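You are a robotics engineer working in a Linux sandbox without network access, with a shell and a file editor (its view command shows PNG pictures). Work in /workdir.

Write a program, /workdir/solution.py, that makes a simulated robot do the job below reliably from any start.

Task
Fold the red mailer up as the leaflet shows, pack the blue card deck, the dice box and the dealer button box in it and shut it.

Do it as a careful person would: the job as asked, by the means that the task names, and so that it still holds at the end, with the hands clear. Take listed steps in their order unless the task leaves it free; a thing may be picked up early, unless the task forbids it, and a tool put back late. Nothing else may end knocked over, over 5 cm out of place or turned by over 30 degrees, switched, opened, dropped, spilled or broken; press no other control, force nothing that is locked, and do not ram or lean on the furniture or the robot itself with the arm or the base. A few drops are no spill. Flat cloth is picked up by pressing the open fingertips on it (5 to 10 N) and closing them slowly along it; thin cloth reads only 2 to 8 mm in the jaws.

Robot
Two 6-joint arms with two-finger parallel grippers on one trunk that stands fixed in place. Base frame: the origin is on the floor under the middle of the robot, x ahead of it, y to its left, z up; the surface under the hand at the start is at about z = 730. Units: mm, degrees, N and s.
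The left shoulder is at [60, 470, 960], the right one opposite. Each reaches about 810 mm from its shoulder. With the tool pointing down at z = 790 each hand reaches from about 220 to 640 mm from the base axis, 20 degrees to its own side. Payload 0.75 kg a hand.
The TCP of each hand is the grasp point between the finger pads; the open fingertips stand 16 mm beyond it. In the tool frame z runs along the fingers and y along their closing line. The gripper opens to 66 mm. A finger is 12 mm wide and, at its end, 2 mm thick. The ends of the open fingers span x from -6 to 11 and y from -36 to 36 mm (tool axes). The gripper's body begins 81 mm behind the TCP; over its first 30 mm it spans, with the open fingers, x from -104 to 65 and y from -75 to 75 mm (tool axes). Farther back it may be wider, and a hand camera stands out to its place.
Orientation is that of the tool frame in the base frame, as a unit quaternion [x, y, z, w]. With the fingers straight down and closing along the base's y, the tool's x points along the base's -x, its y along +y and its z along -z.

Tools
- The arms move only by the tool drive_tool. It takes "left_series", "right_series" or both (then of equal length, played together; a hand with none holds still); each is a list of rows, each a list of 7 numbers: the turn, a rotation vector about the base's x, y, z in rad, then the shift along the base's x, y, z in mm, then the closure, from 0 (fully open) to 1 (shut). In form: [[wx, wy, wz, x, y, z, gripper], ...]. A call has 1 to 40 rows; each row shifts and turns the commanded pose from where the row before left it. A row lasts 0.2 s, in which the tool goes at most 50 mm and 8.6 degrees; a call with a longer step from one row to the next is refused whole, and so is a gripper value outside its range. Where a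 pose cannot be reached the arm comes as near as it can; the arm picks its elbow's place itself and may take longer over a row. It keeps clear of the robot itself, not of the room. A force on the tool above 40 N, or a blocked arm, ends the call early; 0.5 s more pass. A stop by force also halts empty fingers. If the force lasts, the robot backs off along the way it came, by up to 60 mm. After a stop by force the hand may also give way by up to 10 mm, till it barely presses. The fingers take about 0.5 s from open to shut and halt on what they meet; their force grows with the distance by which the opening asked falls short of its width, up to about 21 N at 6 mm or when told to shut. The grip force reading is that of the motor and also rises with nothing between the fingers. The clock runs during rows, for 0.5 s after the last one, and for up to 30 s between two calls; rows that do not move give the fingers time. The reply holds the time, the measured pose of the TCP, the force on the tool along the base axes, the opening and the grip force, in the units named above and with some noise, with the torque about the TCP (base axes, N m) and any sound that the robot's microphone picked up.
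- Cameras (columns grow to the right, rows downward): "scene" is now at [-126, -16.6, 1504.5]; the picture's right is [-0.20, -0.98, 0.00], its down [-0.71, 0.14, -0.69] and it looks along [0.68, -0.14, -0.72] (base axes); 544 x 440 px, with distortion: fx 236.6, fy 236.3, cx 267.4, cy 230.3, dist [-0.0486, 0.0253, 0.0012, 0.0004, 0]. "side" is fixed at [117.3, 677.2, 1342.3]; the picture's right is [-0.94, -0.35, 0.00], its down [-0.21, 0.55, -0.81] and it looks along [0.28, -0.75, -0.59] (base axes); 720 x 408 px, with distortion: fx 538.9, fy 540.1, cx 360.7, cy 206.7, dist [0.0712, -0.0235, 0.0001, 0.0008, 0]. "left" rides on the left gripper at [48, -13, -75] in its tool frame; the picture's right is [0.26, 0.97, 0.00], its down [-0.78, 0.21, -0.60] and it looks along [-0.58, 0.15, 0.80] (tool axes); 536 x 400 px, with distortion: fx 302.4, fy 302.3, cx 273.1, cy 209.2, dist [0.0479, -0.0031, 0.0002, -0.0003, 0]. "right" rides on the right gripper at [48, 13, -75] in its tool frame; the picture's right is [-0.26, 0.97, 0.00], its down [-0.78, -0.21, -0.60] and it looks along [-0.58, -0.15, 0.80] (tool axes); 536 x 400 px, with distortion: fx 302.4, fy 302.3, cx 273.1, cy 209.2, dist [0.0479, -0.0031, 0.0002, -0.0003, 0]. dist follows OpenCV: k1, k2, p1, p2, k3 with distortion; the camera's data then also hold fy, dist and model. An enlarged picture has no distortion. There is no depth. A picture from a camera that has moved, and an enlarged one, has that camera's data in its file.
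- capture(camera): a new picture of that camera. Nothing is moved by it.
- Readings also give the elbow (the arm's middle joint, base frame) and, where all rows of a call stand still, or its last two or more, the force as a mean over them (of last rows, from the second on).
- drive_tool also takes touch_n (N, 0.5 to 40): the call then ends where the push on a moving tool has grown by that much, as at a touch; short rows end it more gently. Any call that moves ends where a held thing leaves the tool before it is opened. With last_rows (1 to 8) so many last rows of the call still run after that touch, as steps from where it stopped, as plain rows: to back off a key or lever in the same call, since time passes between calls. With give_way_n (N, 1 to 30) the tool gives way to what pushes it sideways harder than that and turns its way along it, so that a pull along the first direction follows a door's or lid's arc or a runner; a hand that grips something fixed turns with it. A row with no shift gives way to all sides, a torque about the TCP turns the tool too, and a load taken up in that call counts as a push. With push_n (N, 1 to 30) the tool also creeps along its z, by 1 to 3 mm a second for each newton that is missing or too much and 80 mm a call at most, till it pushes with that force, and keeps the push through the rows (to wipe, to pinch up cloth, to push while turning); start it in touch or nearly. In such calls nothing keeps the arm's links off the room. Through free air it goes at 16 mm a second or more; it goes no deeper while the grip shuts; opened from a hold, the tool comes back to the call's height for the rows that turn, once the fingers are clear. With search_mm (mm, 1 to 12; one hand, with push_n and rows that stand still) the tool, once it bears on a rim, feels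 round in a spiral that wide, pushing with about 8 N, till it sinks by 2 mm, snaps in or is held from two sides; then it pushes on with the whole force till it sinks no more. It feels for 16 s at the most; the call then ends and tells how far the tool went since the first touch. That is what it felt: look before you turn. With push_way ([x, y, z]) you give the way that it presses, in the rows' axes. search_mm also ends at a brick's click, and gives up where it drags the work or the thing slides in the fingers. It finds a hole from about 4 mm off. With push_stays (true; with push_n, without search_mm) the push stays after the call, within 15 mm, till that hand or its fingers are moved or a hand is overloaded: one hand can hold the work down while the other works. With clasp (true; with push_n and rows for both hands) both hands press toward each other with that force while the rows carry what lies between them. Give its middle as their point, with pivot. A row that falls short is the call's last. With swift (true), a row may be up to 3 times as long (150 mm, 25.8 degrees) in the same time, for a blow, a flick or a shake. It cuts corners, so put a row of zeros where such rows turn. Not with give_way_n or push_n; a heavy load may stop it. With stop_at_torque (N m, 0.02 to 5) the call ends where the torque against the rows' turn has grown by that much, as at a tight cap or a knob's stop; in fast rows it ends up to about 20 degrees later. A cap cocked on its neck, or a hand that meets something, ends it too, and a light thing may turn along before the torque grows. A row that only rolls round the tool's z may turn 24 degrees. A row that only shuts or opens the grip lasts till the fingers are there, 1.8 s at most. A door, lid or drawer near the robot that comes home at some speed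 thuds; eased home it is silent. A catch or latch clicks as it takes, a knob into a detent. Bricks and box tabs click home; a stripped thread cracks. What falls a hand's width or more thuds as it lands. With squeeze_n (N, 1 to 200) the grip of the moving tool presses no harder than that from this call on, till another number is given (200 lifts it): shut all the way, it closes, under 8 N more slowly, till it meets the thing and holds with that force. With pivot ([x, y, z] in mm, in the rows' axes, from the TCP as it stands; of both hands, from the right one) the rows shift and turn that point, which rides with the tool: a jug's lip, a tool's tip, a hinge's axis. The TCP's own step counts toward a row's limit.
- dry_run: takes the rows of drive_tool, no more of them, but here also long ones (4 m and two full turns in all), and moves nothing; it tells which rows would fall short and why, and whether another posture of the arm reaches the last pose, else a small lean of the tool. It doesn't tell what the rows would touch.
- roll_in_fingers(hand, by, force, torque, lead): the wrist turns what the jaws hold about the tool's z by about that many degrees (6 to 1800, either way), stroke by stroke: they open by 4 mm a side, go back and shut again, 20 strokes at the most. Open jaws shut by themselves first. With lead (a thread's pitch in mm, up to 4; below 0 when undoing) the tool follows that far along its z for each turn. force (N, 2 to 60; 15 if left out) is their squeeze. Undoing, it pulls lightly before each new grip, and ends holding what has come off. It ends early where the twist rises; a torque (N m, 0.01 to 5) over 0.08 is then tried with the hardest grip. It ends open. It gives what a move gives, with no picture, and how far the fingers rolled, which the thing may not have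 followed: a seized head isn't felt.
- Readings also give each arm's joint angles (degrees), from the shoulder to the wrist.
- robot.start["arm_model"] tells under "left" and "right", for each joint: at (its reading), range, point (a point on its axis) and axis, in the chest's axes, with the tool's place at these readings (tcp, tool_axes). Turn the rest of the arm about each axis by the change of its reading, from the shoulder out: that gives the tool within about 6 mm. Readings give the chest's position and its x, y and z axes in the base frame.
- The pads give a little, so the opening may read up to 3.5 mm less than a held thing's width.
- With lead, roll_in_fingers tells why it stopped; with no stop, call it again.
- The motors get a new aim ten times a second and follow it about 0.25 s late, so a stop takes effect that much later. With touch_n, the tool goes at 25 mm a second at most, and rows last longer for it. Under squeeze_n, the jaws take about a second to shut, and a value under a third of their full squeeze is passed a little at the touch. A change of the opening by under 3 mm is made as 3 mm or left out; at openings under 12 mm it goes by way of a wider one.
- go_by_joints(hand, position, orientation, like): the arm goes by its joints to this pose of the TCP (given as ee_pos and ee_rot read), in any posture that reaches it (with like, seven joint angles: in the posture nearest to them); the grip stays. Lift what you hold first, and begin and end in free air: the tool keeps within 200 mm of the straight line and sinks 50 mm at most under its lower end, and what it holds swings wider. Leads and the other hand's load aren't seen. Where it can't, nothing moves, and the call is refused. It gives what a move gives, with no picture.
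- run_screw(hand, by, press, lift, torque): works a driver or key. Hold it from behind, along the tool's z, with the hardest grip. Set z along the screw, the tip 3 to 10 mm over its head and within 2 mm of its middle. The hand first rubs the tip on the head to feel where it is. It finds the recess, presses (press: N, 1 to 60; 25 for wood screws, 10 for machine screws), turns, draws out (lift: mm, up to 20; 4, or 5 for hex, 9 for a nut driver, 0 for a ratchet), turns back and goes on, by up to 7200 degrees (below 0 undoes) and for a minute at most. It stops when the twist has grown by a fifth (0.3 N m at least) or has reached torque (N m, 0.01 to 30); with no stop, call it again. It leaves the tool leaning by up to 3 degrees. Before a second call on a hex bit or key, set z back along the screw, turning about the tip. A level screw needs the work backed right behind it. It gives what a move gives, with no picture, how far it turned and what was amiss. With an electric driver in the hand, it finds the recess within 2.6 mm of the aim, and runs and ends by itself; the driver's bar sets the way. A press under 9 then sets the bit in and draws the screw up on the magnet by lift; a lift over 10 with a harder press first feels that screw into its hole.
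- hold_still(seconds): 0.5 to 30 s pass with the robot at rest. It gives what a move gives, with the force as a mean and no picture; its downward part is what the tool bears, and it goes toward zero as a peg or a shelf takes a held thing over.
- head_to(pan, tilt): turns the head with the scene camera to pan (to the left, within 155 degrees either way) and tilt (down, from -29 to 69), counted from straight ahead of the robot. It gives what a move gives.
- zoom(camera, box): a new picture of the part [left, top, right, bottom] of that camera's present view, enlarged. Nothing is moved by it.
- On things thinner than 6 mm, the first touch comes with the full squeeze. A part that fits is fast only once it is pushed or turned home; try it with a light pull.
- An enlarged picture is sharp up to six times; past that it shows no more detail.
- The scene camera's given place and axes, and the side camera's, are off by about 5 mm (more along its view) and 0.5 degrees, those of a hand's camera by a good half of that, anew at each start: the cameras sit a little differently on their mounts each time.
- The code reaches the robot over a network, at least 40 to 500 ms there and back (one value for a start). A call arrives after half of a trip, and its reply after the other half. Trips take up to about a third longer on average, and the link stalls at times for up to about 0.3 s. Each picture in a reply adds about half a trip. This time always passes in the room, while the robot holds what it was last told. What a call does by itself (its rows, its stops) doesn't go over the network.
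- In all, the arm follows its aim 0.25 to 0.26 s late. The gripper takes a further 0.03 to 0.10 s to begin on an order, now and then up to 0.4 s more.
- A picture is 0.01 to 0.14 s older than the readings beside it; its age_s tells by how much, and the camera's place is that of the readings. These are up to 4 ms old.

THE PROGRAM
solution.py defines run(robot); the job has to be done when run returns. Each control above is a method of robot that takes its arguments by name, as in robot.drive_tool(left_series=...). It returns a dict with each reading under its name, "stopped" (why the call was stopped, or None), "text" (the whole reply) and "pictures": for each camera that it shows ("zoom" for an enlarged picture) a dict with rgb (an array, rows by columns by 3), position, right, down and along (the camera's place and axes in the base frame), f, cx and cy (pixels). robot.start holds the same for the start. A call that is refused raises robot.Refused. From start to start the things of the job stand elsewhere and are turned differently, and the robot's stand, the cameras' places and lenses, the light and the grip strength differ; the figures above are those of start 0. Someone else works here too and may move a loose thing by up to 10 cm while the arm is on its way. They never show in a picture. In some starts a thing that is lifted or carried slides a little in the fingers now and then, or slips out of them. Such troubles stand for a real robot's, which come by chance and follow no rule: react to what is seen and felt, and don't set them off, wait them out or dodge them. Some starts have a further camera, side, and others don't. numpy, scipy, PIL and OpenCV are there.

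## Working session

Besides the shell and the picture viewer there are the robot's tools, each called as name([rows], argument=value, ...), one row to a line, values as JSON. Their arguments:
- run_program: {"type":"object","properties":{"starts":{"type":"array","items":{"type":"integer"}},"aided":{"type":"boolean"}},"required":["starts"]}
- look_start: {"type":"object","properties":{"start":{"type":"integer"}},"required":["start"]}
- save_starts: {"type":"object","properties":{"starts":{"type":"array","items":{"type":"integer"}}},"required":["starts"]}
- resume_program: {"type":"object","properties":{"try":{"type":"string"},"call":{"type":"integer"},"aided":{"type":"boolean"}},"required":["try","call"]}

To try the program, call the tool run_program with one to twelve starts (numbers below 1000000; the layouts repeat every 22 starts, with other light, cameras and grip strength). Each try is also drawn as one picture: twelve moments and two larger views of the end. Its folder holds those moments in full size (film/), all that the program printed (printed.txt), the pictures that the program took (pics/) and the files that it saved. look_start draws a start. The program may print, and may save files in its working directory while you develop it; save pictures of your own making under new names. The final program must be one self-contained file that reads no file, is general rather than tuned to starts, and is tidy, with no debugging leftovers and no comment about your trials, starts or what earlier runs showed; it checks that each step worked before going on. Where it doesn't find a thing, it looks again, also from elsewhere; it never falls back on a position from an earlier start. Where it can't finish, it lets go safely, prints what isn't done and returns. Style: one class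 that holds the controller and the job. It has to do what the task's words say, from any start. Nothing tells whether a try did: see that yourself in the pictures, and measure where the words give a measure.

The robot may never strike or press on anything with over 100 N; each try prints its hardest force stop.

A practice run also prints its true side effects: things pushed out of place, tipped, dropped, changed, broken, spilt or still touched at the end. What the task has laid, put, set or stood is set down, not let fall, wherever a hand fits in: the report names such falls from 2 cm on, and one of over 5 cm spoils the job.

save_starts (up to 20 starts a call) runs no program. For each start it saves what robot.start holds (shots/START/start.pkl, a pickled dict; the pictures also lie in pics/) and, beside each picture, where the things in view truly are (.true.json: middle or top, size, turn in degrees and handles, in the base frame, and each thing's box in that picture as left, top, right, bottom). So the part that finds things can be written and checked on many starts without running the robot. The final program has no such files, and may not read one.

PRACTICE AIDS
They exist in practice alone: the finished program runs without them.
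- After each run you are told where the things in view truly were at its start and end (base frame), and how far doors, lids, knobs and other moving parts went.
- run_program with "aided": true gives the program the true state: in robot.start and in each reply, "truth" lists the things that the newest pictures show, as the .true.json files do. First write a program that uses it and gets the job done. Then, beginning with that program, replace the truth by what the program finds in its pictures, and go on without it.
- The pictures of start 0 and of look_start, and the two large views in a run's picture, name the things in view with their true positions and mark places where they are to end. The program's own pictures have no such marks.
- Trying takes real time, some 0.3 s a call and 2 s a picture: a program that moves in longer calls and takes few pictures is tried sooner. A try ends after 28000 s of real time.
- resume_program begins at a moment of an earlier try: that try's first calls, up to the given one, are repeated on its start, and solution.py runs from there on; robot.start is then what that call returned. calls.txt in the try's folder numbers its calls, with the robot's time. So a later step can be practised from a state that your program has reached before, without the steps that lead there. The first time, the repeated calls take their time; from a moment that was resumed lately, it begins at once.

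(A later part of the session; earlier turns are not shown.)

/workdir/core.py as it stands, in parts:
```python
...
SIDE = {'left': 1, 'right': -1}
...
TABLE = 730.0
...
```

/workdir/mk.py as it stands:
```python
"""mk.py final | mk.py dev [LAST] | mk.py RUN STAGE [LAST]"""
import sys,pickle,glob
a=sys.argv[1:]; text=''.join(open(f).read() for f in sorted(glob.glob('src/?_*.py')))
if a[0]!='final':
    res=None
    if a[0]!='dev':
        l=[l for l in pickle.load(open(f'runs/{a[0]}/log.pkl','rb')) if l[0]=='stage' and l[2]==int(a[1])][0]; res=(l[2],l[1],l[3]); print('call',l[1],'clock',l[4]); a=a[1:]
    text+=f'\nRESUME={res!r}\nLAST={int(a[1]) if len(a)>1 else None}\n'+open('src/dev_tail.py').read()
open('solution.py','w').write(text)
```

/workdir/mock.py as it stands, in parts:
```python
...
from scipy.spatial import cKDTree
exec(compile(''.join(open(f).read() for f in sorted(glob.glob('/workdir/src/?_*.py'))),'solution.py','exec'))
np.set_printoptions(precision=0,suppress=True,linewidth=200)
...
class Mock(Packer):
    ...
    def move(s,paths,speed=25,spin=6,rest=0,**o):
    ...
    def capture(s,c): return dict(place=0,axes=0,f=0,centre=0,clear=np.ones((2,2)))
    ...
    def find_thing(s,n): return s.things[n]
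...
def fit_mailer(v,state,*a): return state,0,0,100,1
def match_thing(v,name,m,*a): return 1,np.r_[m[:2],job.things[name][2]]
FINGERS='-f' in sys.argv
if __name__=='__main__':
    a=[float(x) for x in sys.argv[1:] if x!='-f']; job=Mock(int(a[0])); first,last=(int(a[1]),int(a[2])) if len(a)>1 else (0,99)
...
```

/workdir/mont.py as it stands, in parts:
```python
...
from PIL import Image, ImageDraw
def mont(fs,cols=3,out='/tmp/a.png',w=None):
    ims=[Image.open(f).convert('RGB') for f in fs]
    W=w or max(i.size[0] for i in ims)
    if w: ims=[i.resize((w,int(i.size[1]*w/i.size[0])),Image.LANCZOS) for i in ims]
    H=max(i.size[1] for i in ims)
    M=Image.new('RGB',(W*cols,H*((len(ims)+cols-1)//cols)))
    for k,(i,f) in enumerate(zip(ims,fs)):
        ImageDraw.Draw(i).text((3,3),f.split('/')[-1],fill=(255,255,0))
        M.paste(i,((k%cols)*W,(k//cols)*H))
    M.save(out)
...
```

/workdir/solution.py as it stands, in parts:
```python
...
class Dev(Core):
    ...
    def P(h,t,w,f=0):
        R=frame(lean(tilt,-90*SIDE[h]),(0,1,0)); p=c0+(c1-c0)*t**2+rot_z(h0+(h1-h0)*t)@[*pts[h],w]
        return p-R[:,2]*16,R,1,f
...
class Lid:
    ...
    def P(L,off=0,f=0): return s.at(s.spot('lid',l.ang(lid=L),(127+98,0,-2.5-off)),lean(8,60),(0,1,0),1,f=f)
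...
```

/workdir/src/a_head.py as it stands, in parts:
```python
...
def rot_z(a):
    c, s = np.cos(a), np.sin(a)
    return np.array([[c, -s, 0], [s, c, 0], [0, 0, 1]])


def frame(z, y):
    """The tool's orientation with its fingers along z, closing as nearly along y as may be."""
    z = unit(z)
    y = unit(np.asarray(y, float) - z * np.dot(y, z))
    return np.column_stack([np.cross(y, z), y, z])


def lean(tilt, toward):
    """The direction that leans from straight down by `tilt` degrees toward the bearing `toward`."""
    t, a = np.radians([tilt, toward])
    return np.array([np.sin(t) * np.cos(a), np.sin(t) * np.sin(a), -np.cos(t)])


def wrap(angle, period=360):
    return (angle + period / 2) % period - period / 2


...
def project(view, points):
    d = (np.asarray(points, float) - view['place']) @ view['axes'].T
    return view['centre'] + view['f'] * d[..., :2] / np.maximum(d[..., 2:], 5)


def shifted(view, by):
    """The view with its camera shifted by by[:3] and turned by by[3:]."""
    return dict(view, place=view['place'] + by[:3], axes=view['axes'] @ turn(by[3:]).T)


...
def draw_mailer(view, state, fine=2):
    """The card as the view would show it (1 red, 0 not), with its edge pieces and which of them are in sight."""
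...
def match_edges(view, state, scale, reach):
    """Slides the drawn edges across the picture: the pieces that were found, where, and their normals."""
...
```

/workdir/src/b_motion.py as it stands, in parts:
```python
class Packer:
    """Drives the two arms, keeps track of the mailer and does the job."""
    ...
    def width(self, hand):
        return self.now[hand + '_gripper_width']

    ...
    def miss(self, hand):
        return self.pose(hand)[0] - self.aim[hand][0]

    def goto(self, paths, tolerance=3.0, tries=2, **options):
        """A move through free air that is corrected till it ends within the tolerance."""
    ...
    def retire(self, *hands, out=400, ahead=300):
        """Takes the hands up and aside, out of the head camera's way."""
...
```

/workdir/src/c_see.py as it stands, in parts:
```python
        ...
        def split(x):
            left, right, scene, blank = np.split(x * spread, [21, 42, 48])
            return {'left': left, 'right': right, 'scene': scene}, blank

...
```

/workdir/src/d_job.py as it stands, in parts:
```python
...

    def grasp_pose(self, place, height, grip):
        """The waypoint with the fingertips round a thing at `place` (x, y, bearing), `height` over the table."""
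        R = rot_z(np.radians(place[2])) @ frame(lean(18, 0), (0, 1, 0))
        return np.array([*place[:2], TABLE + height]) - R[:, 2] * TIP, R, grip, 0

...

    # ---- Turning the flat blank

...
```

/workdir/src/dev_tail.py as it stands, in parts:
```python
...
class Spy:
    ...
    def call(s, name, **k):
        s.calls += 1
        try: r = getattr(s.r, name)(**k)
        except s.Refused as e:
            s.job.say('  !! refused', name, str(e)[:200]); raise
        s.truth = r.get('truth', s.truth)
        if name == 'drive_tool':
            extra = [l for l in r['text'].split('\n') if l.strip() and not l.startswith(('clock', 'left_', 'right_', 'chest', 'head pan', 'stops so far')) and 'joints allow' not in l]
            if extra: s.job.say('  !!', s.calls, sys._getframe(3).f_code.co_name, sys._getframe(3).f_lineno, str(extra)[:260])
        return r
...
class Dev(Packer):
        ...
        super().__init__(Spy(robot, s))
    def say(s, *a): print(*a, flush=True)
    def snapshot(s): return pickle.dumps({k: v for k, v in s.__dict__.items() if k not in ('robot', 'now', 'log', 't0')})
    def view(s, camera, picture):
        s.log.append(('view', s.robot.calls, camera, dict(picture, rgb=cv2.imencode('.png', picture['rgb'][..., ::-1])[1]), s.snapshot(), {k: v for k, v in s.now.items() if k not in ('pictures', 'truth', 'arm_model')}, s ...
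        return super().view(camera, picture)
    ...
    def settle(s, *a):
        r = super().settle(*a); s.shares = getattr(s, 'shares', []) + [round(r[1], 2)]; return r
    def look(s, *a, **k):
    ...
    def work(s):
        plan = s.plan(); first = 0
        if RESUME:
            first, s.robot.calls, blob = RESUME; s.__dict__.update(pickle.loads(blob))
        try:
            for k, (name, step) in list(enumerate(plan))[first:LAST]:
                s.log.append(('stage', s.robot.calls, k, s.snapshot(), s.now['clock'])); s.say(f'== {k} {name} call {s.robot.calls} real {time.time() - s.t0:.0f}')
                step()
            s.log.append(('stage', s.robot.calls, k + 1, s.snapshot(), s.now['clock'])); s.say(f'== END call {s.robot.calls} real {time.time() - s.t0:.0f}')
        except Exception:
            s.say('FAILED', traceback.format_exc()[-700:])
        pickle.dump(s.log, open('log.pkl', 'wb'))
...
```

```bash
cd /workdir && python - <<'E'
p='src/d_job.py'; t=open(p).read()
a=t.index('    def grasp_pose'); b=t.index('    # ---- Turning the flat blank')
t=t[:a]+'''    def grasp_pose(self, name, place, tilt, height, grip):
        """The waypoint with the fingertips round a thing at `place` (x, y, bearing), `height` over the table."""
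        bearing = wrap(place[2], 90 if THINGS[name][0] == THINGS[name][1] else 180)
        R = rot_z(np.radians(bearing)) @ frame(lean(tilt, 0), (0, 1, 0))
        return np.array([*place[:2], TABLE + height]) - R[:, 2] * TIP, R, grip, 0

    def holds(self, hand, name):
        return abs(self.width(hand) - THINGS[name][1] + 1.5) < 5

    def pick(self, name, tilt):
        """Takes a thing from the table across its width, looking at it on the way down; gives the hand."""
        wide = max(0, 1 - (THINGS[name][1] + 22) / OPENING)

        def over(height, grip=wide):
            return self.grasp_pose(name, self.things[name], tilt, height, grip)

        for _ in range(6):
            hand = 'left' if self.find_thing(name)[1] > 0 else 'right'
            for height, span, tolerance in ((115, 30, 5), (42, 14, 2)):
                self.goto({hand: [over(height)]}, tolerance)
                x, y, bearing = self.things[name]
                score, place = match_thing(self.capture(hand), name, np.array([x, y, TABLE + THINGS[name][2]]),
                                           span, 1, bearing + np.arange(-9, 10, 1.5))
                if score < 0.55:
                    break
                self.things[name] = place
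            else:
                self.goto({hand: [over(27)]}, 1.5, speed=8)
                self.move({hand: [over(4)]}, speed=6)
                if self.miss(hand)[2] < 6:
                    self.move({hand: [over(4, 1)]}, rest=3)
                    self.move({hand: [over(20, 1)]}, speed=8)
                    if self.holds(hand, name):
                        return hand
                    self.move({hand: [over(5, 1), over(5, 0)]}, speed=8, rest=2)
                self.move({hand: [over(45, None)]}, speed=10)
            self.retire(hand)
        raise RuntimeError(f'the {name} could not be picked up')

    def in_the_way(self, name):
        x, y = self.things[name][:2]
        return not (x > 505 and (y > 360 or y < -310))

    def park(self, name):
        hand = self.pick(name, 0)
        others = [place[:2] for other, place in self.things.items() if other != name]
        slots = [np.array([540, SIDE[hand] * y, 0]) for y in range(400 if hand == 'left' else 345, 580, 20)]
        slot = max(slots, key=lambda slot: min(100, *(np.linalg.norm(slot[:2] - other) for other in others)))
        self.goto({hand: [self.grasp_pose(name, place, 0, 36, 1) for place in (self.things[name], slot)]}, 6, speed=20)
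        self.move({hand: [self.grasp_pose(name, slot, 0, 4, 1)]}, speed=6)
        self.move({hand: [self.grasp_pose(name, slot, 0, 4, 0)]}, rest=2)
        self.move({hand: [self.grasp_pose(name, slot, 0, 45, 0)]}, speed=10)
        self.retire(hand)
        self.find_thing(name)

    def clear_table(self):
        """Sets the things down out of the way of the folding."""
        for name in THINGS:
            self.find_thing(name)
        for name in THINGS:
            for _ in range(4):
                if self.in_the_way(name):
                    self.park(name)

'''+t[b:]
open(p,'w').write(t)
E
for i in 1 2 3 4 5 6 8 9 10 11 12 13 14 15 16 17 18 19; do python mock.py $i 1 9 | grep -v '^== [12]'; done; python mk.py dev
```

```text
  pick:780 r[19,46,57,0,77,-8] r:d405-leaflet=-3
  pick:780 r[19,51,61,0,68,-8] r:d405-leaflet=-22
  pick:788 r[19,53,61,0,66,-8] r:d405-leaflet=-25
  pick:789 r[19,55,61,0,64,-8] r:d405-leaflet=-31
  pick:791 r[19,55,61,0,64,-8] r:d405-leaflet=-31
  pick:792 r[19,53,61,0,65,-8] r:d405-leaflet=-29
  park:809 r[15,42,81,0,57,15] r:d405-leaflet=-23
  park:810 r[15,45,81,0,53,15] r:d405-leaflet=8
  park:811 r[15,45,81,0,53,15] r:d405-leaflet=8
== end [354. -11.  85.] t 177
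== end [353. -10.  87.] t 141
== end [352. -14.  86.] t 161
  pick:789 l[22,55,61,0,64,64] l:rail-leaflet=10
  pick:791 l[22,55,61,0,64,64] l:rail-leaflet=10
  park:809 r[15,42,81,0,57,15] r:d405-leaflet=9
  park:810 r[15,45,81,0,53,15] r:d405-leaflet=8
  park:811 r[15,45,81,0,53,15] r:d405-leaflet=8
== end [352. -11.  85.] t 180
  park:810 r[15,45,81,0,53,15] r:d405-leaflet=8
  park:811 r[15,45,81,0,53,15] r:d405-leaflet=8
== end [354. -10.  88.] t 176
== end [352. -16.  87.] t 146
  park:810 r[15,45,81,0,53,15] r:d405-leaflet=8
  park:811 r[15,45,81,0,53,15] r:d405-leaflet=8
== end [355. -10.  88.] t 177
  park:810 r[12,44,83,0,53,12] r:d405-leaflet=8
  park:811 r[12,44,83,0,53,12] r:d405-leaflet=8
== end [355. -10.  88.] t 193
  pick:780 l[40,60,29,0,91,56] l:bend=18
  pick:780 l[40,63,37,0,80,56] l:bend=22
  pick:788 l[40,64,38,0,78,56] l:bend=26 l:lim2=6
  pick:789 l[40,67,38,0,76,56] l:bend=26 l:lim2=3
  pick:791 l[40,67,38,0,76,56] l:bend=26 l:lim2=3
  pick:792 l[40,65,38,0,77,56] l:bend=26 l:lim2=4
  park:809 l[8,40,85,0,55,8] l:bend=26
== end [354. -12.  87.] t 160
== end [352. -13.  85.] t 163
  park:810 r[15,45,81,0,53,15] r:d405-leaflet=8
  park:811 r[15,45,81,0,53,15] r:d405-leaflet=8
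== end [352.  -9.  86.] t 179
== end [354. -10.  88.] t 179
  pick:780 r[18,46,71,0,63,-9] r:d405-leaflet=1
  pick:788 r[18,48,71,0,61,-9] r:d405-leaflet=-2
  pick:789 r[18,50,71,0,59,-9] r:d405-leaflet=-8
  pick:791 r[18,50,71,0,59,-9] r:d405-leaflet=-8
  pick:792 r[18,48,71,0,60,-9] r:d405-leaflet=-6
  park:809 r[-4,39,86,0,55,-4] r:d405-leaflet=-0
== end [354. -11.  88.] t 181
== end [353. -10.  85.] t 159
  pick:780 l[32,58,34,0,88,-38] l:bend=23
  pick:780 l[32,62,41,0,78,-38] l:bend=26
  pick:788 l[32,63,41,0,76,-38] l:bend=29
  pick:789 l[32,65,41,0,74,-38] l:bend=30 l:lim2=5
  pick:791 l[32,65,41,0,74,-38] l:bend=30 l:lim2=5
  pick:792 l[32,63,41,0,76,-38] l:bend=30 l:lim2=6
  park:809 l[8,40,85,0,55,8] l:bend=29
== end [354. -11.  88.] t 158
  pick:780 r[23,47,70,0,63,40] r:d405-leaflet=10
  pick:788 r[23,48,70,0,62,40] r:d405-leaflet=6
  pick:789 r[23,51,70,0,59,40] r:d405-leaflet=0
  pick:791 r[23,51,70,0,59,40] r:d405-leaflet=0
  pick:792 r[23,49,70,0,61,40] r:d405-leaflet=2
  park:809 r[15,42,81,0,57,15] r:d405-leaflet=8
  park:810 r[15,45,81,0,53,15] r:d405-leaflet=8
  park:811 r[15,45,81,0,53,15] r:d405-leaflet=8
== end [354. -10.  87.] t 177
  pick:780 r[23,49,50,0,80,57] r:d405-leaflet=4
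  pick:780 r[23,54,55,0,71,57] r:d405-leaflet=-14
  pick:788 r[23,56,55,0,69,57] r:d405-leaflet=-18
  pick:789 r[23,58,55,0,67,57] r:d405-leaflet=-24 r:rail-leaflet=8
  pick:791 r[23,58,55,0,67,57] r:rail-leaflet=8 r:d405-leaflet=-24
  pick:792 r[23,56,55,0,68,57] r:d405-leaflet=-22
  park:809 r[15,42,81,0,57,15] r:d405-leaflet=-16
  park:810 r[15,45,81,0,53,15] r:d405-leaflet=8
  park:811 r[15,45,81,0,53,15] r:d405-leaflet=8
== end [354. -10.  87.] t 176
  park:810 r[15,45,81,0,53,15] r:d405-leaflet=8
  park:811 r[15,45,81,0,53,15] r:d405-leaflet=8
== end [353. -11.  85.] t 177
```

run_program(starts=[0,3,7], aided=true)

```text
start 0: the program ran to its end; ended at 361 s after 145 calls; force stops 0; side effects: none; picture: runs/049_start0/film.png
truly, at the start (base frame, mm): red mailer middle [312.0, -46.0, 731.0], turned -83.0 degrees; blue card deck middle [551.0, 270.0, 739.0], turned -101.0 degrees; red mailer inside top [316.0, -45.0, 733.0], turned -83.0 degrees; dice box middle [527.0, -207.0, 739.0], turned 27.0 degrees; dealer button box middle [532.0, -305.0, 738.0], turned 78.0 degrees; red mailer left back ear middle [388.0, 86.0, 731.0], turned to 0.0 degrees (shut 90.0, open 0.0); red mailer left outer wall middle [295.0, 86.0, 731.0], turned to -0.0 degrees (shut 90.0, open 0.0); red mailer left wall top middle [291.0, 123.0, 731.0], turned to 0.0 degrees (shut 90.0, open 0.0); red mailer left inner wall middle [286.0, 159.0, 731.0], turned to 0.0 degrees (shut 90.0, open 0.0); red mailer back wall middle [404.0, -34.0, 731.0], turned to -0.0 degrees (shut 90.0, open 0.0); red mailer left front ear middle [206.0, 63.0, 731.0], turned to -0.0 degrees (shut 90.0, open 0.0); red mailer left lid wing middle [481.0, 89.0, 731.0], turned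 to 0.0 degrees (shut 90.0, open 0.0); red mailer right inner wall middle [338.0, -251.0, 731.0], turned to 0.0 degrees (shut 90.0, open 0.0); red mailer right wall top middle [333.0, -214.0, 731.0], turned to 0.0 degrees (shut 90.0, open 0.0); red mailer right back ear middle [418.0, -154.0, 731.0], turned to 0.0 degrees (shut 90.0, open 0.0); red mailer right outer wall middle [329.0, -177.0, 731.0], turned to -0.0 degrees (shut 90.0, open 0.0)
truly, at the end (base frame, mm): red mailer middle [312.0, -46.0, 731.0], turned -83.0 degrees; blue card deck middle [551.0, 270.0, 739.0], turned -101.0 degrees; red mailer inside top [316.0, -45.0, 733.0], turned -83.0 degrees; dice box middle [527.0, -207.0, 739.0], turned 27.0 degrees; dealer button box middle [532.0, -305.0, 738.0], turned 78.0 degrees; red mailer right inner wall middle [338.0, -251.0, 731.0], turned to 0.0 degrees (shut 90.0, open 0.0); red mailer right wall top middle [333.0, -214.0, 731.0], turned to 0.0 degrees (shut 90.0, open 0.0); red mailer right back ear middle [418.0, -154.0, 731.0], turned to 0.0 degrees (shut 90.0, open 0.0); red mailer right lid wing middle [509.0, -134.0, 731.0], turned to 0.0 degrees (shut 90.0, open 0.0); red mailer right outer wall middle [329.0, -177.0, 731.0], turned to -0.0 degrees (shut 90.0, open 0.0); red mailer left lid wing middle [481.0, 89.0, 731.0], turned to 0.0 degrees (shut 90.0, open 0.0); red mailer left inner wall middle [286.0, 159.0, 731.0], turned to 0.0 degrees (shut 90.0, open 0.0); red mailer left back ear middle [388.0, 86.0, 731.0], turned to 0.0 degrees (shut 90.0, open 0.0); red mailer left wall top middle [291.0, 123.0, 731.0], turned to 0.0 degrees (shut 90.0, open 0.0); red mailer right front ear middle [236.0, -177.0, 731.0], turned to -0.0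 degrees (shut 90.0, open 0.0); red mailer back wall middle [404.0, -34.0, 731.0], turned to -0.0 degrees (shut 90.0, open 0.0)
truly, parts that move: red mailer left back ear turns from 90 (shut) to 0 (open) degrees: 0 at the start, 0 to 0 on the way, 0 at the end; red mailer left outer wall turns from 90 (shut) to 0 (open) degrees: -0 at the start, -0 to -0 on the way, -0 at the end; red mailer left wall top turns from 90 (shut) to 0 (open) degrees: 0 at the start, 0 to 0 on the way, 0 at the end; red mailer left inner wall turns from 90 (shut) to 0 (open) degrees: 0 at the start, 0 to 0 on the way, 0 at the end; red mailer back wall turns from 90 (shut) to 0 (open) degrees: -0 at the start, -0 to -0 on the way, -0 at the end; red mailer left front ear turns from 90 (shut) to 0 (open) degrees: -0 at the start, -0 to -0 on the way, -0 at the end; red mailer left lid wing turns from 90 (shut) to 0 (open) degrees: 0 at the start, 0 to 0 on the way, 0 at the end; red mailer right inner wall turns from 90 (shut) to 0 (open) degrees: 0 at the start, 0 to 0 on the way, 0 at the end
== 0 finding the mailer call 0 real 0
no sighting left 9
no sighting left 15
no sighting right 24
no sighting right 26
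no sighting right 30
no sighting left 42
no sighting right 57
no sighting right 59
no sighting right 63
no sighting left 75
no sighting left 81
no sighting right 90
no sighting right 92
no sighting right 96
no sighting left 108
no sighting right 123
no sighting right 129
left [-0.4 -0.3  0.8  1.6 -0.8  0.2  0.  -0.  -0.1 -0.1 -0.4 -0. ] [-0.5  1.4 -2.9 -0.6  0.8  1.8] [-0.1  0.3 -0. ]
right [ 1.  -0.2  0.9 -2.  -1.7 -1.6 -0.  -0.1 -0.1  0.  -0.1 -0. ] [-0.5 -1.6 -1.8 -0.6 -1.2 -1.5] [ 0.1  0.3 -0. ]
scene [7.4 1.2 5. ] [-0.   0.5 -0.1]
blank [311.8 -47.    7.2] true [312. -46.   7.]
== 1 clearing the table call 135 real 155
136 found blue card deck [548.2 267.8 170. ] ([551.0, 270.0, 739.0], -101.0, 0)
FAILED Traceback (most recent call last):
  File "solution.py", line 971, in work
    step()
    ~~~~^^
  File "solution.py", line 819, in clear_table
    self.find_thing(name)
    ~~~~~~~~~~~~~~~^^^^^^
  File "solution.py", line 962, in find_thing
    r = super().find_thing(name); t = [t for t in s.robot.truth or [] if t['name'] == name]
  File "solution.py", line 757, in find_thing
    raise RuntimeError(f'the {name} is not found')
RuntimeError: the dice box is not found

start 3: the program ran to its end; ended at 238 s after 133 calls; force stops 0; side effects: none; picture: runs/049_start3/film.png
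truly, at the start (base frame, mm): red mailer middle [261.0, -151.0, 731.0], turned -108.0 degrees; blue card deck middle [435.0, 97.0, 739.0], turned 102.0 degrees; red mailer inside top [265.0, -153.0, 733.0], turned -108.0 degrees; dice box middle [556.0, -379.0, 739.0], turned 164.0 degrees; dealer button box middle [379.0, -431.0, 738.0], turned 155.0 degrees; red mailer left outer wall middle [302.0, -26.0, 731.0], turned to -0.0 degrees (shut 90.0, open 0.0); red mailer left wall top middle [314.0, 10.0, 731.0], turned to 0.0 degrees (shut 90.0, open 0.0); red mailer left front ear middle [212.0, -8.0, 731.0], turned to -0.0 degrees (shut 90.0, open 0.0); red mailer left inner wall middle [325.0, 45.0, 731.0], turned to 0.0 degrees (shut 90.0, open 0.0); red mailer left back ear middle [386.0, -65.0, 731.0], turned to 0.0 degrees (shut 90.0, open 0.0); red mailer front wall middle [173.0, -123.0, 731.0], turned to 0.0 degrees (shut 90.0, open 0.0); red mailer back wall middle [349.0, -180.0, 731.0], turned to -0.0 degrees (shut 90.0, open 0.0); red mailer left lid wing middle [471.0, -102.0, 731.0], turned to 0.0 degrees (shut 90.0, open 0.0); red mailer lid middle [436.0, -209.0, 731.0], turned to -0.0 degrees (shut 90.0, open 0.0); red mailer right outer wall middle [220.0, -277.0, 731.0], turned to -0.0 degrees (shut 90.0, open 0.0); red mailer right lid wing middle [401.0, -316.0, 731.0], turned to 0.0 degrees (shut 90.0, open 0.0)
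truly, at the end (base frame, mm): red mailer middle [348.0, -1.0, 732.0], turned -5.0 degrees; blue card deck middle [535.0, 404.0, 739.0], turned 90.0 degrees; red mailer inside top [349.0, 3.0, 733.0], turned -5.0 degrees; dice box middle [556.0, -379.0, 739.0], turned 164.0 degrees; dealer button box middle [543.0, -500.0, 738.0], turned -179.0 degrees; red mailer tuck flap middle [372.0, 270.0, 732.0], turned to 0.3 degrees (shut 90.0, open 0.0); red mailer left lid wing middle [253.0, 193.0, 732.0], turned to 0.4 degrees (shut 90.0, open 0.0); red mailer lid middle [365.0, 183.0, 731.0], turned to 0.0 degrees (shut 90.0, open 0.0); red mailer front wall middle [340.0, -93.0, 732.0], turned to 0.3 degrees (shut 90.0, open 0.0); red mailer left back ear middle [236.0, 101.0, 732.0], turned to 0.4 degrees (shut 90.0, open 0.0); red mailer back wall middle [357.0, 92.0, 732.0], turned to -0.0 degrees (shut 90.0, open 0.0); red mailer right lid wing middle [477.0, 173.0, 732.0], turned to 0.2 degrees (shut 90.0, open 0.0); red mailer left front ear middle [219.0, -81.0, 732.0], turned to 0.0 degrees (shut 90.0, open 0.0); red mailer right front ear middle [461.0, -103.0, 732.0], turned to 0.2 degrees (shut 90.0, open 0.0); red mailer right back ear middle [477.0, 80.0, 732.0], turned to 0.3 degrees (shut 90.0, open 0.0); red mailer left outer wall middle [216.0, 11.0, 732.0], turned to 0.0 degrees (shut 90.0, open 0.0)
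truly, parts that move: red mailer left outer wall turns from 90 (shut) to 0 (open) degrees: -0 at the start, -0.1 to 0.1 on the way, 0 at the end; red mailer left wall top turns from 90 (shut) to 0 (open) degrees: 0 at the start, -0.4 to 0.3 on the way, -0.3 at the end; red mailer left front ear turns from 90 (shut) to 0 (open) degrees: -0 at the start, -0 to -0 on the way, 0 at the end; red mailer left inner wall turns from 90 (shut) to 0 (open) degrees: 0 at the start, 0 to 0.4 on the way, 0.4 at the end; red mailer left back ear turns from 90 (shut) to 0 (open) degrees: 0 at the start, 0 to 0.5 on the way, 0.4 at the end; red mailer front wall turns from 90 (shut) to 0 (open) degrees: 0 at the start, 0 to 0.3 on the way, 0.3 at the end; red mailer back wall turns from 90 (shut) to 0 (open) degrees: -0 at the start, -0.1 to -0 on the way, -0 at the end; red mailer left lid wing turns from 90 (shut) to 0 (open) degrees: 0 at the start, 0 to 0.4 on the way, 0.4 at the end
== 0 finding the mailer call 0 real 0
no sighting left 13
no sighting left 15
no sighting right 24
no sighting right 30
left [ 0.6  0.4 -0.7 -0.3 -1.6 -1.7  0.   0.  -0.  -0.   0.  -0. ] [-0.  -0.1 -0.3 -0.7  0.3  0.5] [ 0.  -0.1  0. ]
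right [ 1.5  0.2  0.4 -5.5 -1.1 -0.3  0.   0.  -0.   0.   0.  -0. ] [ 0.1  0.3 -0.2 -1.2 -1.7  0.4] [ 0.1 -0.1  0. ]
scene [-0.4 -1.4  1.1] [-0.2  0.  -0.2]
blank [ 262.2 -157.1  -18.3] true [ 261. -151.  -18.]
== 1 clearing the table call 36 real 41
37 found blue card deck [439.1  89.7  12. ] ([435.0, 97.0, 739.0], 102.0, 0)
38 found dice box [ 556.8 -387.9  164. ] ([556.0, -379.0, 739.0], 164.0, 0)
39 found dealer button box [ 379.2 -437.2  154. ] ([379.0, -431.0, 738.0], 155.0, 0)
40 found blue card deck [439.1  89.7  12. ] ([435.0, 97.0, 739.0], 102.0, 0)
51 found blue card deck [439.1  90.2  12. ] ([435.0, 98.0, 739.0], 102.0, 0)
68 found blue card deck [535.5 393.5   0. ] ([535.0, 404.0, 739.0], 90.0, 0)
69 found dealer button box [ 379.2 -437.2  154. ] ([379.0, -431.0, 738.0], 155.0, 0)
  !! 81 move 939 ['stopped in row 1 (right hand): the held thing left the tool; the commanded pose is now the measured one']
84 found dealer button box [ 380.5 -433.9  156. ] ([380.0, -428.0, 738.0], 155.0, 0)
100 found dealer button box [ 738.4 -551.1   84. ] ([543.0, -500.0, 738.0], -179.0, 0)
== 2 turning the blank call 100 real 85
 101 t167 look turn_blank [np.float64(0.75)] [ 261.9 -157.9  -18.3] err [ 0.9 -6.9 -0.3] 
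  !! 104 move 939 ["left hand out of reach, approached as far as the arm can: row 23 (row 23: the arm would meet the robot's body; short by 4.0 mm and 0.0 degrees)"]
  !! 105 move 939 ["left hand out of reach, approached as far as the arm can: row 1 (row 1: the arm would meet the robot's body; short by 13.0 mm and 1.0 degrees)"]
 107 t183 look turn_blank [np.float64(0.73)] [290.6 -93.4  19. ] err [ 1.6 -6.4 -0. ] 
 115 t202 look turn_blank [np.float64(0.78)] [330.3 -31.4  62.3] err [ 1.3 -6.4 -0.7] 
 121 t215 look turn_blank [np.float64(0.83)] [346.   -6.3  80.5] err [ 2.  -7.3 -0.5] 
 127 t227 look turn_blank [np.float64(0.8)] [348.3  -6.   83.2] err [ 1.3 -7.  -0.8] TK=-1
 133 t238 look turn_blank [np.float64(0.8)] [349.8  -7.4  84.6] err [ 1.8 -6.4 -0.4] TK=-1
== END call 133 real 123

start 7: the program ran to its end; ended at 301 s after 149 calls; force stops 0; side effects: none; picture: runs/049_start7/film.png
truly, at the start (base frame, mm): red mailer middle [352.0, 54.0, 731.0], turned -130.0 degrees; blue card deck middle [563.0, 269.0, 739.0], turned 141.0 degrees; red mailer inside top [355.0, 51.0, 733.0], turned -130.0 degrees; dice box middle [571.0, -299.0, 739.0], turned -64.0 degrees; dealer button box middle [320.0, -342.0, 738.0], turned 137.0 degrees; red mailer right lid wing middle [423.0, -150.0, 731.0], turned to 0.0 degrees (shut 90.0, open 0.0); red mailer right back ear middle [345.0, -98.0, 731.0], turned to 0.0 degrees (shut 90.0, open 0.0); red mailer front wall middle [280.0, 113.0, 731.0], turned to 0.0 degrees (shut 90.0, open 0.0); red mailer right front ear middle [204.0, 19.0, 731.0], turned to -0.0 degrees (shut 90.0, open 0.0); red mailer right outer wall middle [268.0, -48.0, 731.0], turned to -0.0 degrees (shut 90.0,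 open 0.0); red mailer right inner wall middle [220.0, -106.0, 731.0], turned to 0.0 degrees (shut 90.0, open 0.0); red mailer right wall top middle [244.0, -77.0, 731.0], turned to 0.0 degrees (shut 90.0, open 0.0); red mailer back wall middle [424.0, -6.0, 731.0], turned to -0.0 degrees (shut 90.0, open 0.0); red mailer left front ear middle [359.0, 206.0, 731.0], turned to -0.0 degrees (shut 90.0, open 0.0); red mailer left outer wall middle [436.0, 156.0, 731.0], turned to -0.0 degrees (shut 90.0, open 0.0); red mailer lid middle [494.0, -64.0, 731.0], turned to -0.0 degrees (shut 90.0, open 0.0)
truly, at the end (base frame, mm): red mailer middle [356.0, -11.0, 732.0], turned -7.0 degrees; blue card deck middle [542.0, 398.0, 739.0], turned 89.0 degrees; red mailer inside top [357.0, -7.0, 733.0], turned -7.0 degrees; dice box middle [532.0, -350.0, 739.0], turned 0.0 degrees; dealer button box middle [534.0, -449.0, 738.0], turned 179.0 degrees; red mailer tuck flap middle [388.0, 259.0, 732.0], turned to 0.1 degrees (shut 90.0, open 0.0); red mailer left lid wing middle [267.0, 186.0, 732.0], turned to 0.2 degrees (shut 90.0, open 0.0); red mailer lid middle [378.0, 172.0, 732.0], turned to 0.0 degrees (shut 90.0, open 0.0); red mailer front wall middle [345.0, -103.0, 732.0], turned to 0.2 degrees (shut 90.0, open 0.0); red mailer left back ear middle [247.0, 94.0, 732.0], turned to 0.1 degrees (shut 90.0, open 0.0); red mailer left front ear middle [225.0, -88.0, 732.0], turned to 0.1 degrees (shut 90.0, open 0.0); red mailer back wall middle [367.0, 82.0, 732.0], turned to -0.0 degrees (shut 90.0, open 0.0); red mailer right lid wing middle [490.0, 159.0, 732.0], turned to 0.4 degrees (shut 90.0, open 0.0); red mailer right front ear middle [466.0, -116.0, 732.0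], turned to 0.1 degrees (shut 90.0, open 0.0); red mailer right back ear middle [488.0, 66.0, 732.0], turned to 0.3 degrees (shut 90.0, open 0.0); red mailer left outer wall middle [225.0, 5.0, 732.0], turned to 0.0 degrees (shut 90.0, open 0.0)
truly, parts that move: red mailer right lid wing turns from 90 (shut) to 0 (open) degrees: 0 at the start, 0 to 0.4 on the way, 0.4 at the end; red mailer right back ear turns from 90 (shut) to 0 (open) degrees: 0 at the start, -0.1 to 0.3 on the way, 0.3 at the end; red mailer front wall turns from 90 (shut) to 0 (open) degrees: 0 at the start, 0 to 0.2 on the way, 0.2 at the end; red mailer right front ear turns from 90 (shut) to 0 (open) degrees: -0 at the start, -0 to 0.1 on the way, 0.1 at the end; red mailer right outer wall turns from 90 (shut) to 0 (open) degrees: -0 at the start, -0 to 0.2 on the way, 0 at the end; red mailer right inner wall turns from 90 (shut) to 0 (open) degrees: 0 at the start, -0.1 to 0 on the way, -0.1 at the end; red mailer right wall top turns from 90 (shut) to 0 (open) degrees: 0 at the start, 0 to 0.4 on the way, 0.3 at the end; red mailer back wall turns from 90 (shut) to 0 (open) degrees: -0 at the start, -0 to -0 on the way, -0 at the end
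== 0 finding the mailer call 0 real 0
no sighting left 9
no sighting right 30
left [-0.3  0.   0.4 -0.  -0.3  0.8  0.   0.  -0.   0.  -0.  -0. ] [ 0.2 -0.4 -0.1 -1.8 -0.3  1. ] [ 0.  -0.1 -0. ]
right [ 1.2  0.3 -0.2 -1.7 -1.6 -0.4  0.   0.  -0.  -0.  -0.  -0. ] [-0.1  0.3 -0.4  0.   0.3  0.8] [ 0.  -0.1 -0. ]
scene [-0.9  1.2  2. ] [0.4 0.1 0.1]
blank [352.   56.7 -38.8] true [352.  54. -40.]
== 1 clearing the table call 36 real 40
37 found blue card deck [560.3 273.2  52. ] ([563.0, 269.0, 739.0], 141.0, 0)
38 found dice box [ 577.3 -292.3  296. ] ([571.0, -299.0, 739.0], -64.0, 0)
39 found dealer button box [ 325.3 -338.5  138. ] ([320.0, -342.0, 738.0], 137.0, 0)
40 found blue card deck [560.3 273.2  52. ] ([563.0, 269.0, 739.0], 141.0, 0)
54 found blue card deck [537.5 401.5   0. ] ([542.0, 398.0, 739.0], 89.0, 0)
55 found dice box [ 577.3 -292.3  296. ] ([571.0, -299.0, 739.0], -64.0, 0)
73 found dice box [ 537.5 -341.5    0. ] ([532.0, -350.0, 739.0], 0.0, 0)
74 found dealer button box [ 325.3 -338.5  138. ] ([320.0, -342.0, 738.0], 137.0, 0)
88 found dealer button box [ 540.  -442.5    0. ] ([534.0, -449.0, 738.0], 179.0, 0)
== 2 turning the blank call 88 real 84
  89 t165 look turn_blank [np.float64(0.74)] [351.9  56.7 -38.9] err [-0.1  2.7  1.1] 
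  95 t182 look turn_blank [np.float64(0.71)] [305.5  47.2   2.3] err [0.5 2.2 0.3] 
 101 t198 look turn_blank [np.float64(0.75)] [335.3  27.   44.2] err [0.3 3.  1.2] 
 108 t214 look turn_blank [np.float64(0.0), np.float64(0.77)] [358.7  12.5  65.7] err [0.7 2.5 0.7] 
 114 t228 look turn_blank [np.float64(0.79)] [358.6  -1.6  75.4] err [0.6 3.4 0.4] TK=-1
 120 t240 look turn_blank [np.float64(0.77)] [359.7  -2.7  77.7] err [0.7 3.3 0.7] TK=-1
 126 t253 look turn_blank [np.float64(0.81)] [357.2  -7.3  80.8] err [1.2 2.7 0.8] TK=-1
 132 t265 look turn_blank [np.float64(0.81)] [357.2  -6.7  81.9] err [1.2 3.3 0.9] TK=-2
 138 t277 look turn_blank [np.float64(0.82)] [357.4  -7.6  82.7] err [0.4 3.4 0.7] TK=-2
 144 t289 look turn_blank [np.float64(0.84)] [357.6  -7.8  83.5] err [0.6 3.2 0.5] TK=-2 RW=1
FAILED Traceback (most recent call last):
  File "solution.py", line 971, in work
    step()
    ~~~~^^
  File "solution.py", line 872, in turn_blank
    raise RuntimeError('the blank could not be turned')
RuntimeError: the blank could not be turned
```

```bash
cd /workdir && python - <<'E'
p='src/dev_tail.py'; t=open(p).read()
t=t.replace("def say(s, *a): print(*a, flush=True)","def say(s, *a): print(*a, file=open('say.txt', 'a'))").replace("[round(r[1], 2)]","[round(float(r[1]), 2)]").replace("sys._getframe(3).f_code.co_name, sys._getframe(3).f_lineno","sys._getframe(4).f_code.co_name, sys._getframe(4).f_lineno")
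t=t.replace("s.say('FAILED', traceback.format_exc()[-700:])","s.say('FAILED', traceback.format_exc()[-500:]); print('FAILED', k, traceback.format_exc().split('\\n')[-2])")
open(p,'w').write(t)
E
cat > off.py <<'E'
"""Offline tools: replay of logged views."""
import glob,pickle,sys,time
RESUME=LAST=None
exec(compile(''.join(open(f).read() for f in sorted(glob.glob('/workdir/src/?_*.py')))+open('/workdir/src/dev_tail.py').read(),'solution.py','exec'))
def load(run): return pickle.load(open(f'/workdir/runs/{run}/log.pkl','rb'))
def job_at(l,errors=None):
    s=Packer.__new__(Packer); s.__dict__.update(pickle.loads(l[4])); s.now=l[5]
    if errors is not None: s.errors=errors
    return s
def view_of(l,errors=None):
    s=job_at(l,errors); return s,s.view(l[2],dict(l[3],rgb=cv2.imdecode(l[3]['rgb'],1)[...,::-1]))
def views(run): return {l[1]:l for l in load(run) if l[0]=='view'}
def overlay(v,x=None,tag='',k=2):
    im=v['rgb'].clip(0,255).astype('u1')[...,::-1].copy(); im=cv2.resize(im,None,fx=k,fy=k,interpolation=cv2.INTER_CUBIC)
    c=cv2.resize((v['clear']>.5).astype('u1'),None,fx=k,fy=k,interpolation=cv2.INTER_NEAREST); cv2.drawContours(im,cv2.findContours(c,cv2.RETR_LIST,cv2.CHAIN_APPROX_NONE)[0],-1,(255,120,0),1)
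    if x is not None:
        _,at,_,seen=draw_mailer(v,x); pc,tg,nm,_=match_edges(v,x,1,4); P=lambda p:tuple(np.round(np.clip(p,-9e3,9e3)*k+(k-1)/2).astype(int).tolist())
        for p in project(v,at[seen]): cv2.circle(im,P(p),1,(0,255,255),-1)
        for p in tg: cv2.circle(im,P(p),1,(0,255,0),-1)
    cv2.putText(im,str(tag),(8,28),0,1,(255,255,255),2)
    return im
def sheet(ims,cols=3,w=600):
    H=int(w*.82); out=np.zeros((H*((len(ims)+cols-1)//cols),w*cols,3),'u1')
    for i,im in enumerate(ims):
        im=cv2.resize(im,(w,min(H,int(im.shape[0]*w/im.shape[1]))),interpolation=cv2.INTER_AREA); out[i//cols*H:][:im.shape[0],i%cols*w:][:,:w]=im
    cv2.imwrite('/tmp/a.png',out)
if __name__=='__main__':
    V=views(sys.argv[1]); ims=[]
    for c in sys.argv[2:]:
        l=V[int(c)]; s,v=view_of(l); nxt=[m for m in load(sys.argv[1]) if m[0]=='move' and m[1]>int(c)]
        ims.append(overlay(v,nxt[0][6] if nxt else s.state,c))
    sheet(ims,min(3,len(ims)),600 if len(ims)>2 else 800)
E
cat > /tmp/t4.py <<'E'
sys_path=__import__('sys').path.insert(0,'/workdir')
from off import *
ims=[]
for run in('049_start0','049_start3','049_start7'):
    V=views(run)
    for c,l in V.items():
        if c>34 or l[2]=='scene': continue
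        s,v=view_of(l); v['spread']=np.repeat([20,.07],3); t=time.time()
        _,e,C,g,sh=fit_mailer([v],s.state,np.full(19,1e-3),FIRST_PASSES); print(run,c,l[2],g,'%.2f'%sh,e[0]*[1,1,1,57,57,57],np.sqrt(np.diag(C))[-6:]*[1,1,1,57,57,57])
        if run=='049_start0' and c in(5,9,13,15,24,30): ims.append(overlay(shifted(v,e[0]),s.state,c))
sheet(ims,3,640)
E
python /tmp/t4.py
```

```text
049_start0 7 left 306 0.72 [-7.2  4.4 -2.6 -0.6  0.6  2.3] [0.9 0.5 0.7 0.1 0.1 0.1]
049_start0 9 left 102 0.54 [-10.8  -2.6   4.   -0.6  -0.4   1.5] [2.1 1.4 1.8 0.4 0.5 0.2]
049_start0 11 left 129 0.72 [-6.5 -0.2 -1.7 -1.2  1.2  1.2] [1.5 1.3 1.8 0.3 0.3 0.2]
049_start0 13 left 98 0.73 [ -7.6   5.4 -12.3  -1.6  -0.4   0.2] [2.4 2.4 3.9 0.7 0.9 0.3]
049_start0 15 left 132 0.62 [-8.4  2.9 -3.6 -2.1  0.1  1.2] [0.7 1.1 1.2 0.2 0.2 0.1]
049_start0 17 left 206 0.78 [-6.7  0.6 -4.9 -1.3  0.4  2. ] [0.6 0.6 1.4 0.2 0.1 0.1]
049_start0 19 left 443 0.81 [-6.9 -1.  -2.8 -0.2  0.4  2. ] [0.5 0.4 0.6 0.1 0.1 0.1]
049_start0 22 right 359 0.82 [-17.3   5.7  -6.   -2.3  -0.9   2.7] [0.6 0.3 0.7 0.1 0.1 0.1]
049_start0 24 right 98 0.58 [-17.    1.7  -5.2  -1.5  -3.    2.3] [1.3 2.2 0.8 0.6 0.3 0.1]
049_start0 26 right 127 0.61 [-10.5  -4.2  -0.1   0.5  -1.8   3.5] [1.8 1.6 2.1 0.4 0.4 0.2]
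049_start0 28 right 131 0.77 [-4.4  1.1  5.3  0.9  0.4  4.4] [1.9 2.  1.5 0.5 0.5 0.1]
049_start0 30 right 128 0.53 [-10.8   3.8   4.2  -0.5  -3.3   3. ] [0.9 1.4 1.  0.3 0.2 0.1]
049_start0 32 right 173 0.70 [-5.4 -7.9 -7.4 -0.9 -2.7  3.2] [1.1 0.9 1.8 0.3 0.1 0.2]
049_start0 34 right 162 0.33 [ -8.7   2.9 -51.6   1.7  -6.3   4.9] [1.  0.6 1.2 0.1 0.2 0.1]
049_start3 7 left 372 0.95 [-4.2 -3.5 -4.9  2.1 -1.3 -0.6] [1.1 0.6 1.  0.1 0.1 0.1]
049_start3 9 left 81 0.70 [-4.2 -5.7 -7.1 -0.6 -1.9 -1. ] [3.2 3.4 3.2 1.  1.  0.2]
049_start3 11 left 111 0.70 [-0.1  0.3  0.  -1.8 -0.6 -2.2] [2.4 2.  2.  0.5 0.6 0.2]
049_start3 13 left 45 0.60 [-4.2 -5.9 -7.3 -0.8 -0.2 -2.3] [ 9.4 10.6  2.7  2.9  2.7  0.5]
049_start3 15 left 168 0.59 [-3.  -8.1 -2.7 -1.3 -1.  -2.5] [0.8 1.7 0.9 0.4 0.1 0.1]
049_start3 17 left 214 0.84 [ 3.4 -2.4 -4.6 -1.  -2.5 -1.4] [1.2 0.6 1.7 0.2 0.3 0.1]
049_start3 19 left 375 0.76 [ -3.1  -3.1 -11.    0.9  -2.6  -0.2] [0.9 0.5 0.8 0.1 0.1 0.1]
049_start3 22 right 214 0.66 [-20.6  22.9  -8.8  -2.8   0.4   6.8] [1.4 0.8 1.3 0.2 0.2 0.1]
049_start3 24 right 9 0.10 [ 4.5 -4.8  3.1 -0.8  0.7  0.8] [14.4 17.  17.3  3.   2.5  1.6]
049_start3 26 right 127 0.77 [ 3.7 -1.  -8.7 -3.2 -4.2  4.2] [1.3 2.6 1.1 0.3 0.2 0.3]
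049_start3 28 right 92 0.73 [-1.5 20.   1.  -2.  -3.5  5.3] [2.7 3.  1.6 0.7 0.7 0.2]
049_start3 30 right 109 0.57 [-3.8 14.8 -9.1 -3.4 -2.3  4. ] [3.  2.  4.6 0.4 0.7 0.3]
049_start3 32 right 130 0.71 [ 2.8  3.5 -5.7 -3.9 -2.5  5. ] [2.6 2.  2.1 0.4 0.3 0.4]
049_start3 34 right 82 0.23 [-2.5 35.2 39.6 -8.6 10.3 -5.2] [1.9 1.6 1.3 0.2 0.3 0.2]
049_start7 7 left 355 0.77 [-1.   2.7 -7.6 -0.1  1.2  0.1] [0.8 0.4 0.8 0.1 0.1 0.1]
049_start7 9 left 67 0.56 [-3.3  6.  -6.2  0.3 -0.   0.8] [1.8 1.9 1.  0.5 0.4 0.1]
049_start7 11 left 151 0.72 [ 4.9  5.9 -3.4 -0.2  0.2  1. ] [0.9 1.2 0.7 0.2 0.2 0.1]
049_start7 13 left 93 0.75 [ 7.3 11.4 -0.5 -1.4  1.9 -0. ] [2.5 2.9 1.8 0.6 0.7 0.3]
049_start7 15 left 123 0.66 [-1.7  8.2 -5.5 -0.4  0.4  0.8] [1.4 1.6 1.7 0.3 0.3 0.1]
049_start7 17 left 181 0.70 [ 2.5  4.1 -3.3 -0.3  0.4  0.6] [1.1 0.7 1.4 0.2 0.1 0.1]
049_start7 19 left 331 0.69 [ 1.6  2.5 -2.3  0.5  1.1  0.1] [0.9 0.4 0.9 0.1 0.1 0.1]
049_start7 22 right 340 0.68 [-6.8 13.6 -7.5 -2.2  0.2  2.1] [0.8 0.3 0.6 0.1 0.1 0.1]
049_start7 24 right 105 0.73 [-10.4   8.6  -4.2  -0.1  -3.1   0.7] [1.4 2.6 1.9 0.7 0.4 0.2]
049_start7 26 right 149 0.78 [-7.2 10.  -4.3  0.5 -2.3  2. ] [1.6 2.2 2.6 0.2 0.4 0.3]
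049_start7 28 right 125 0.86 [-7.6 13.8 -4.6  0.1 -1.8  3. ] [1.3 1.4 1.2 0.2 0.3 0.2]
049_start7 30 right 151 0.57 [-5.  12.7  0.8 -0.3 -2.4  1.6] [0.8 1.3 0.8 0.2 0.1 0.1]
049_start7 32 right 250 0.76 [-2.7  7.5 -7.9 -0.1 -2.6  1.4] [0.7 0.5 0.6 0.1 0.1 0.1]
049_start7 34 right 337 0.70 [-9.6  9.8 -6.2 -2.1 -0.9  1.8] [0.9 0.4 0.6 0.1 0.1 0.1]
```

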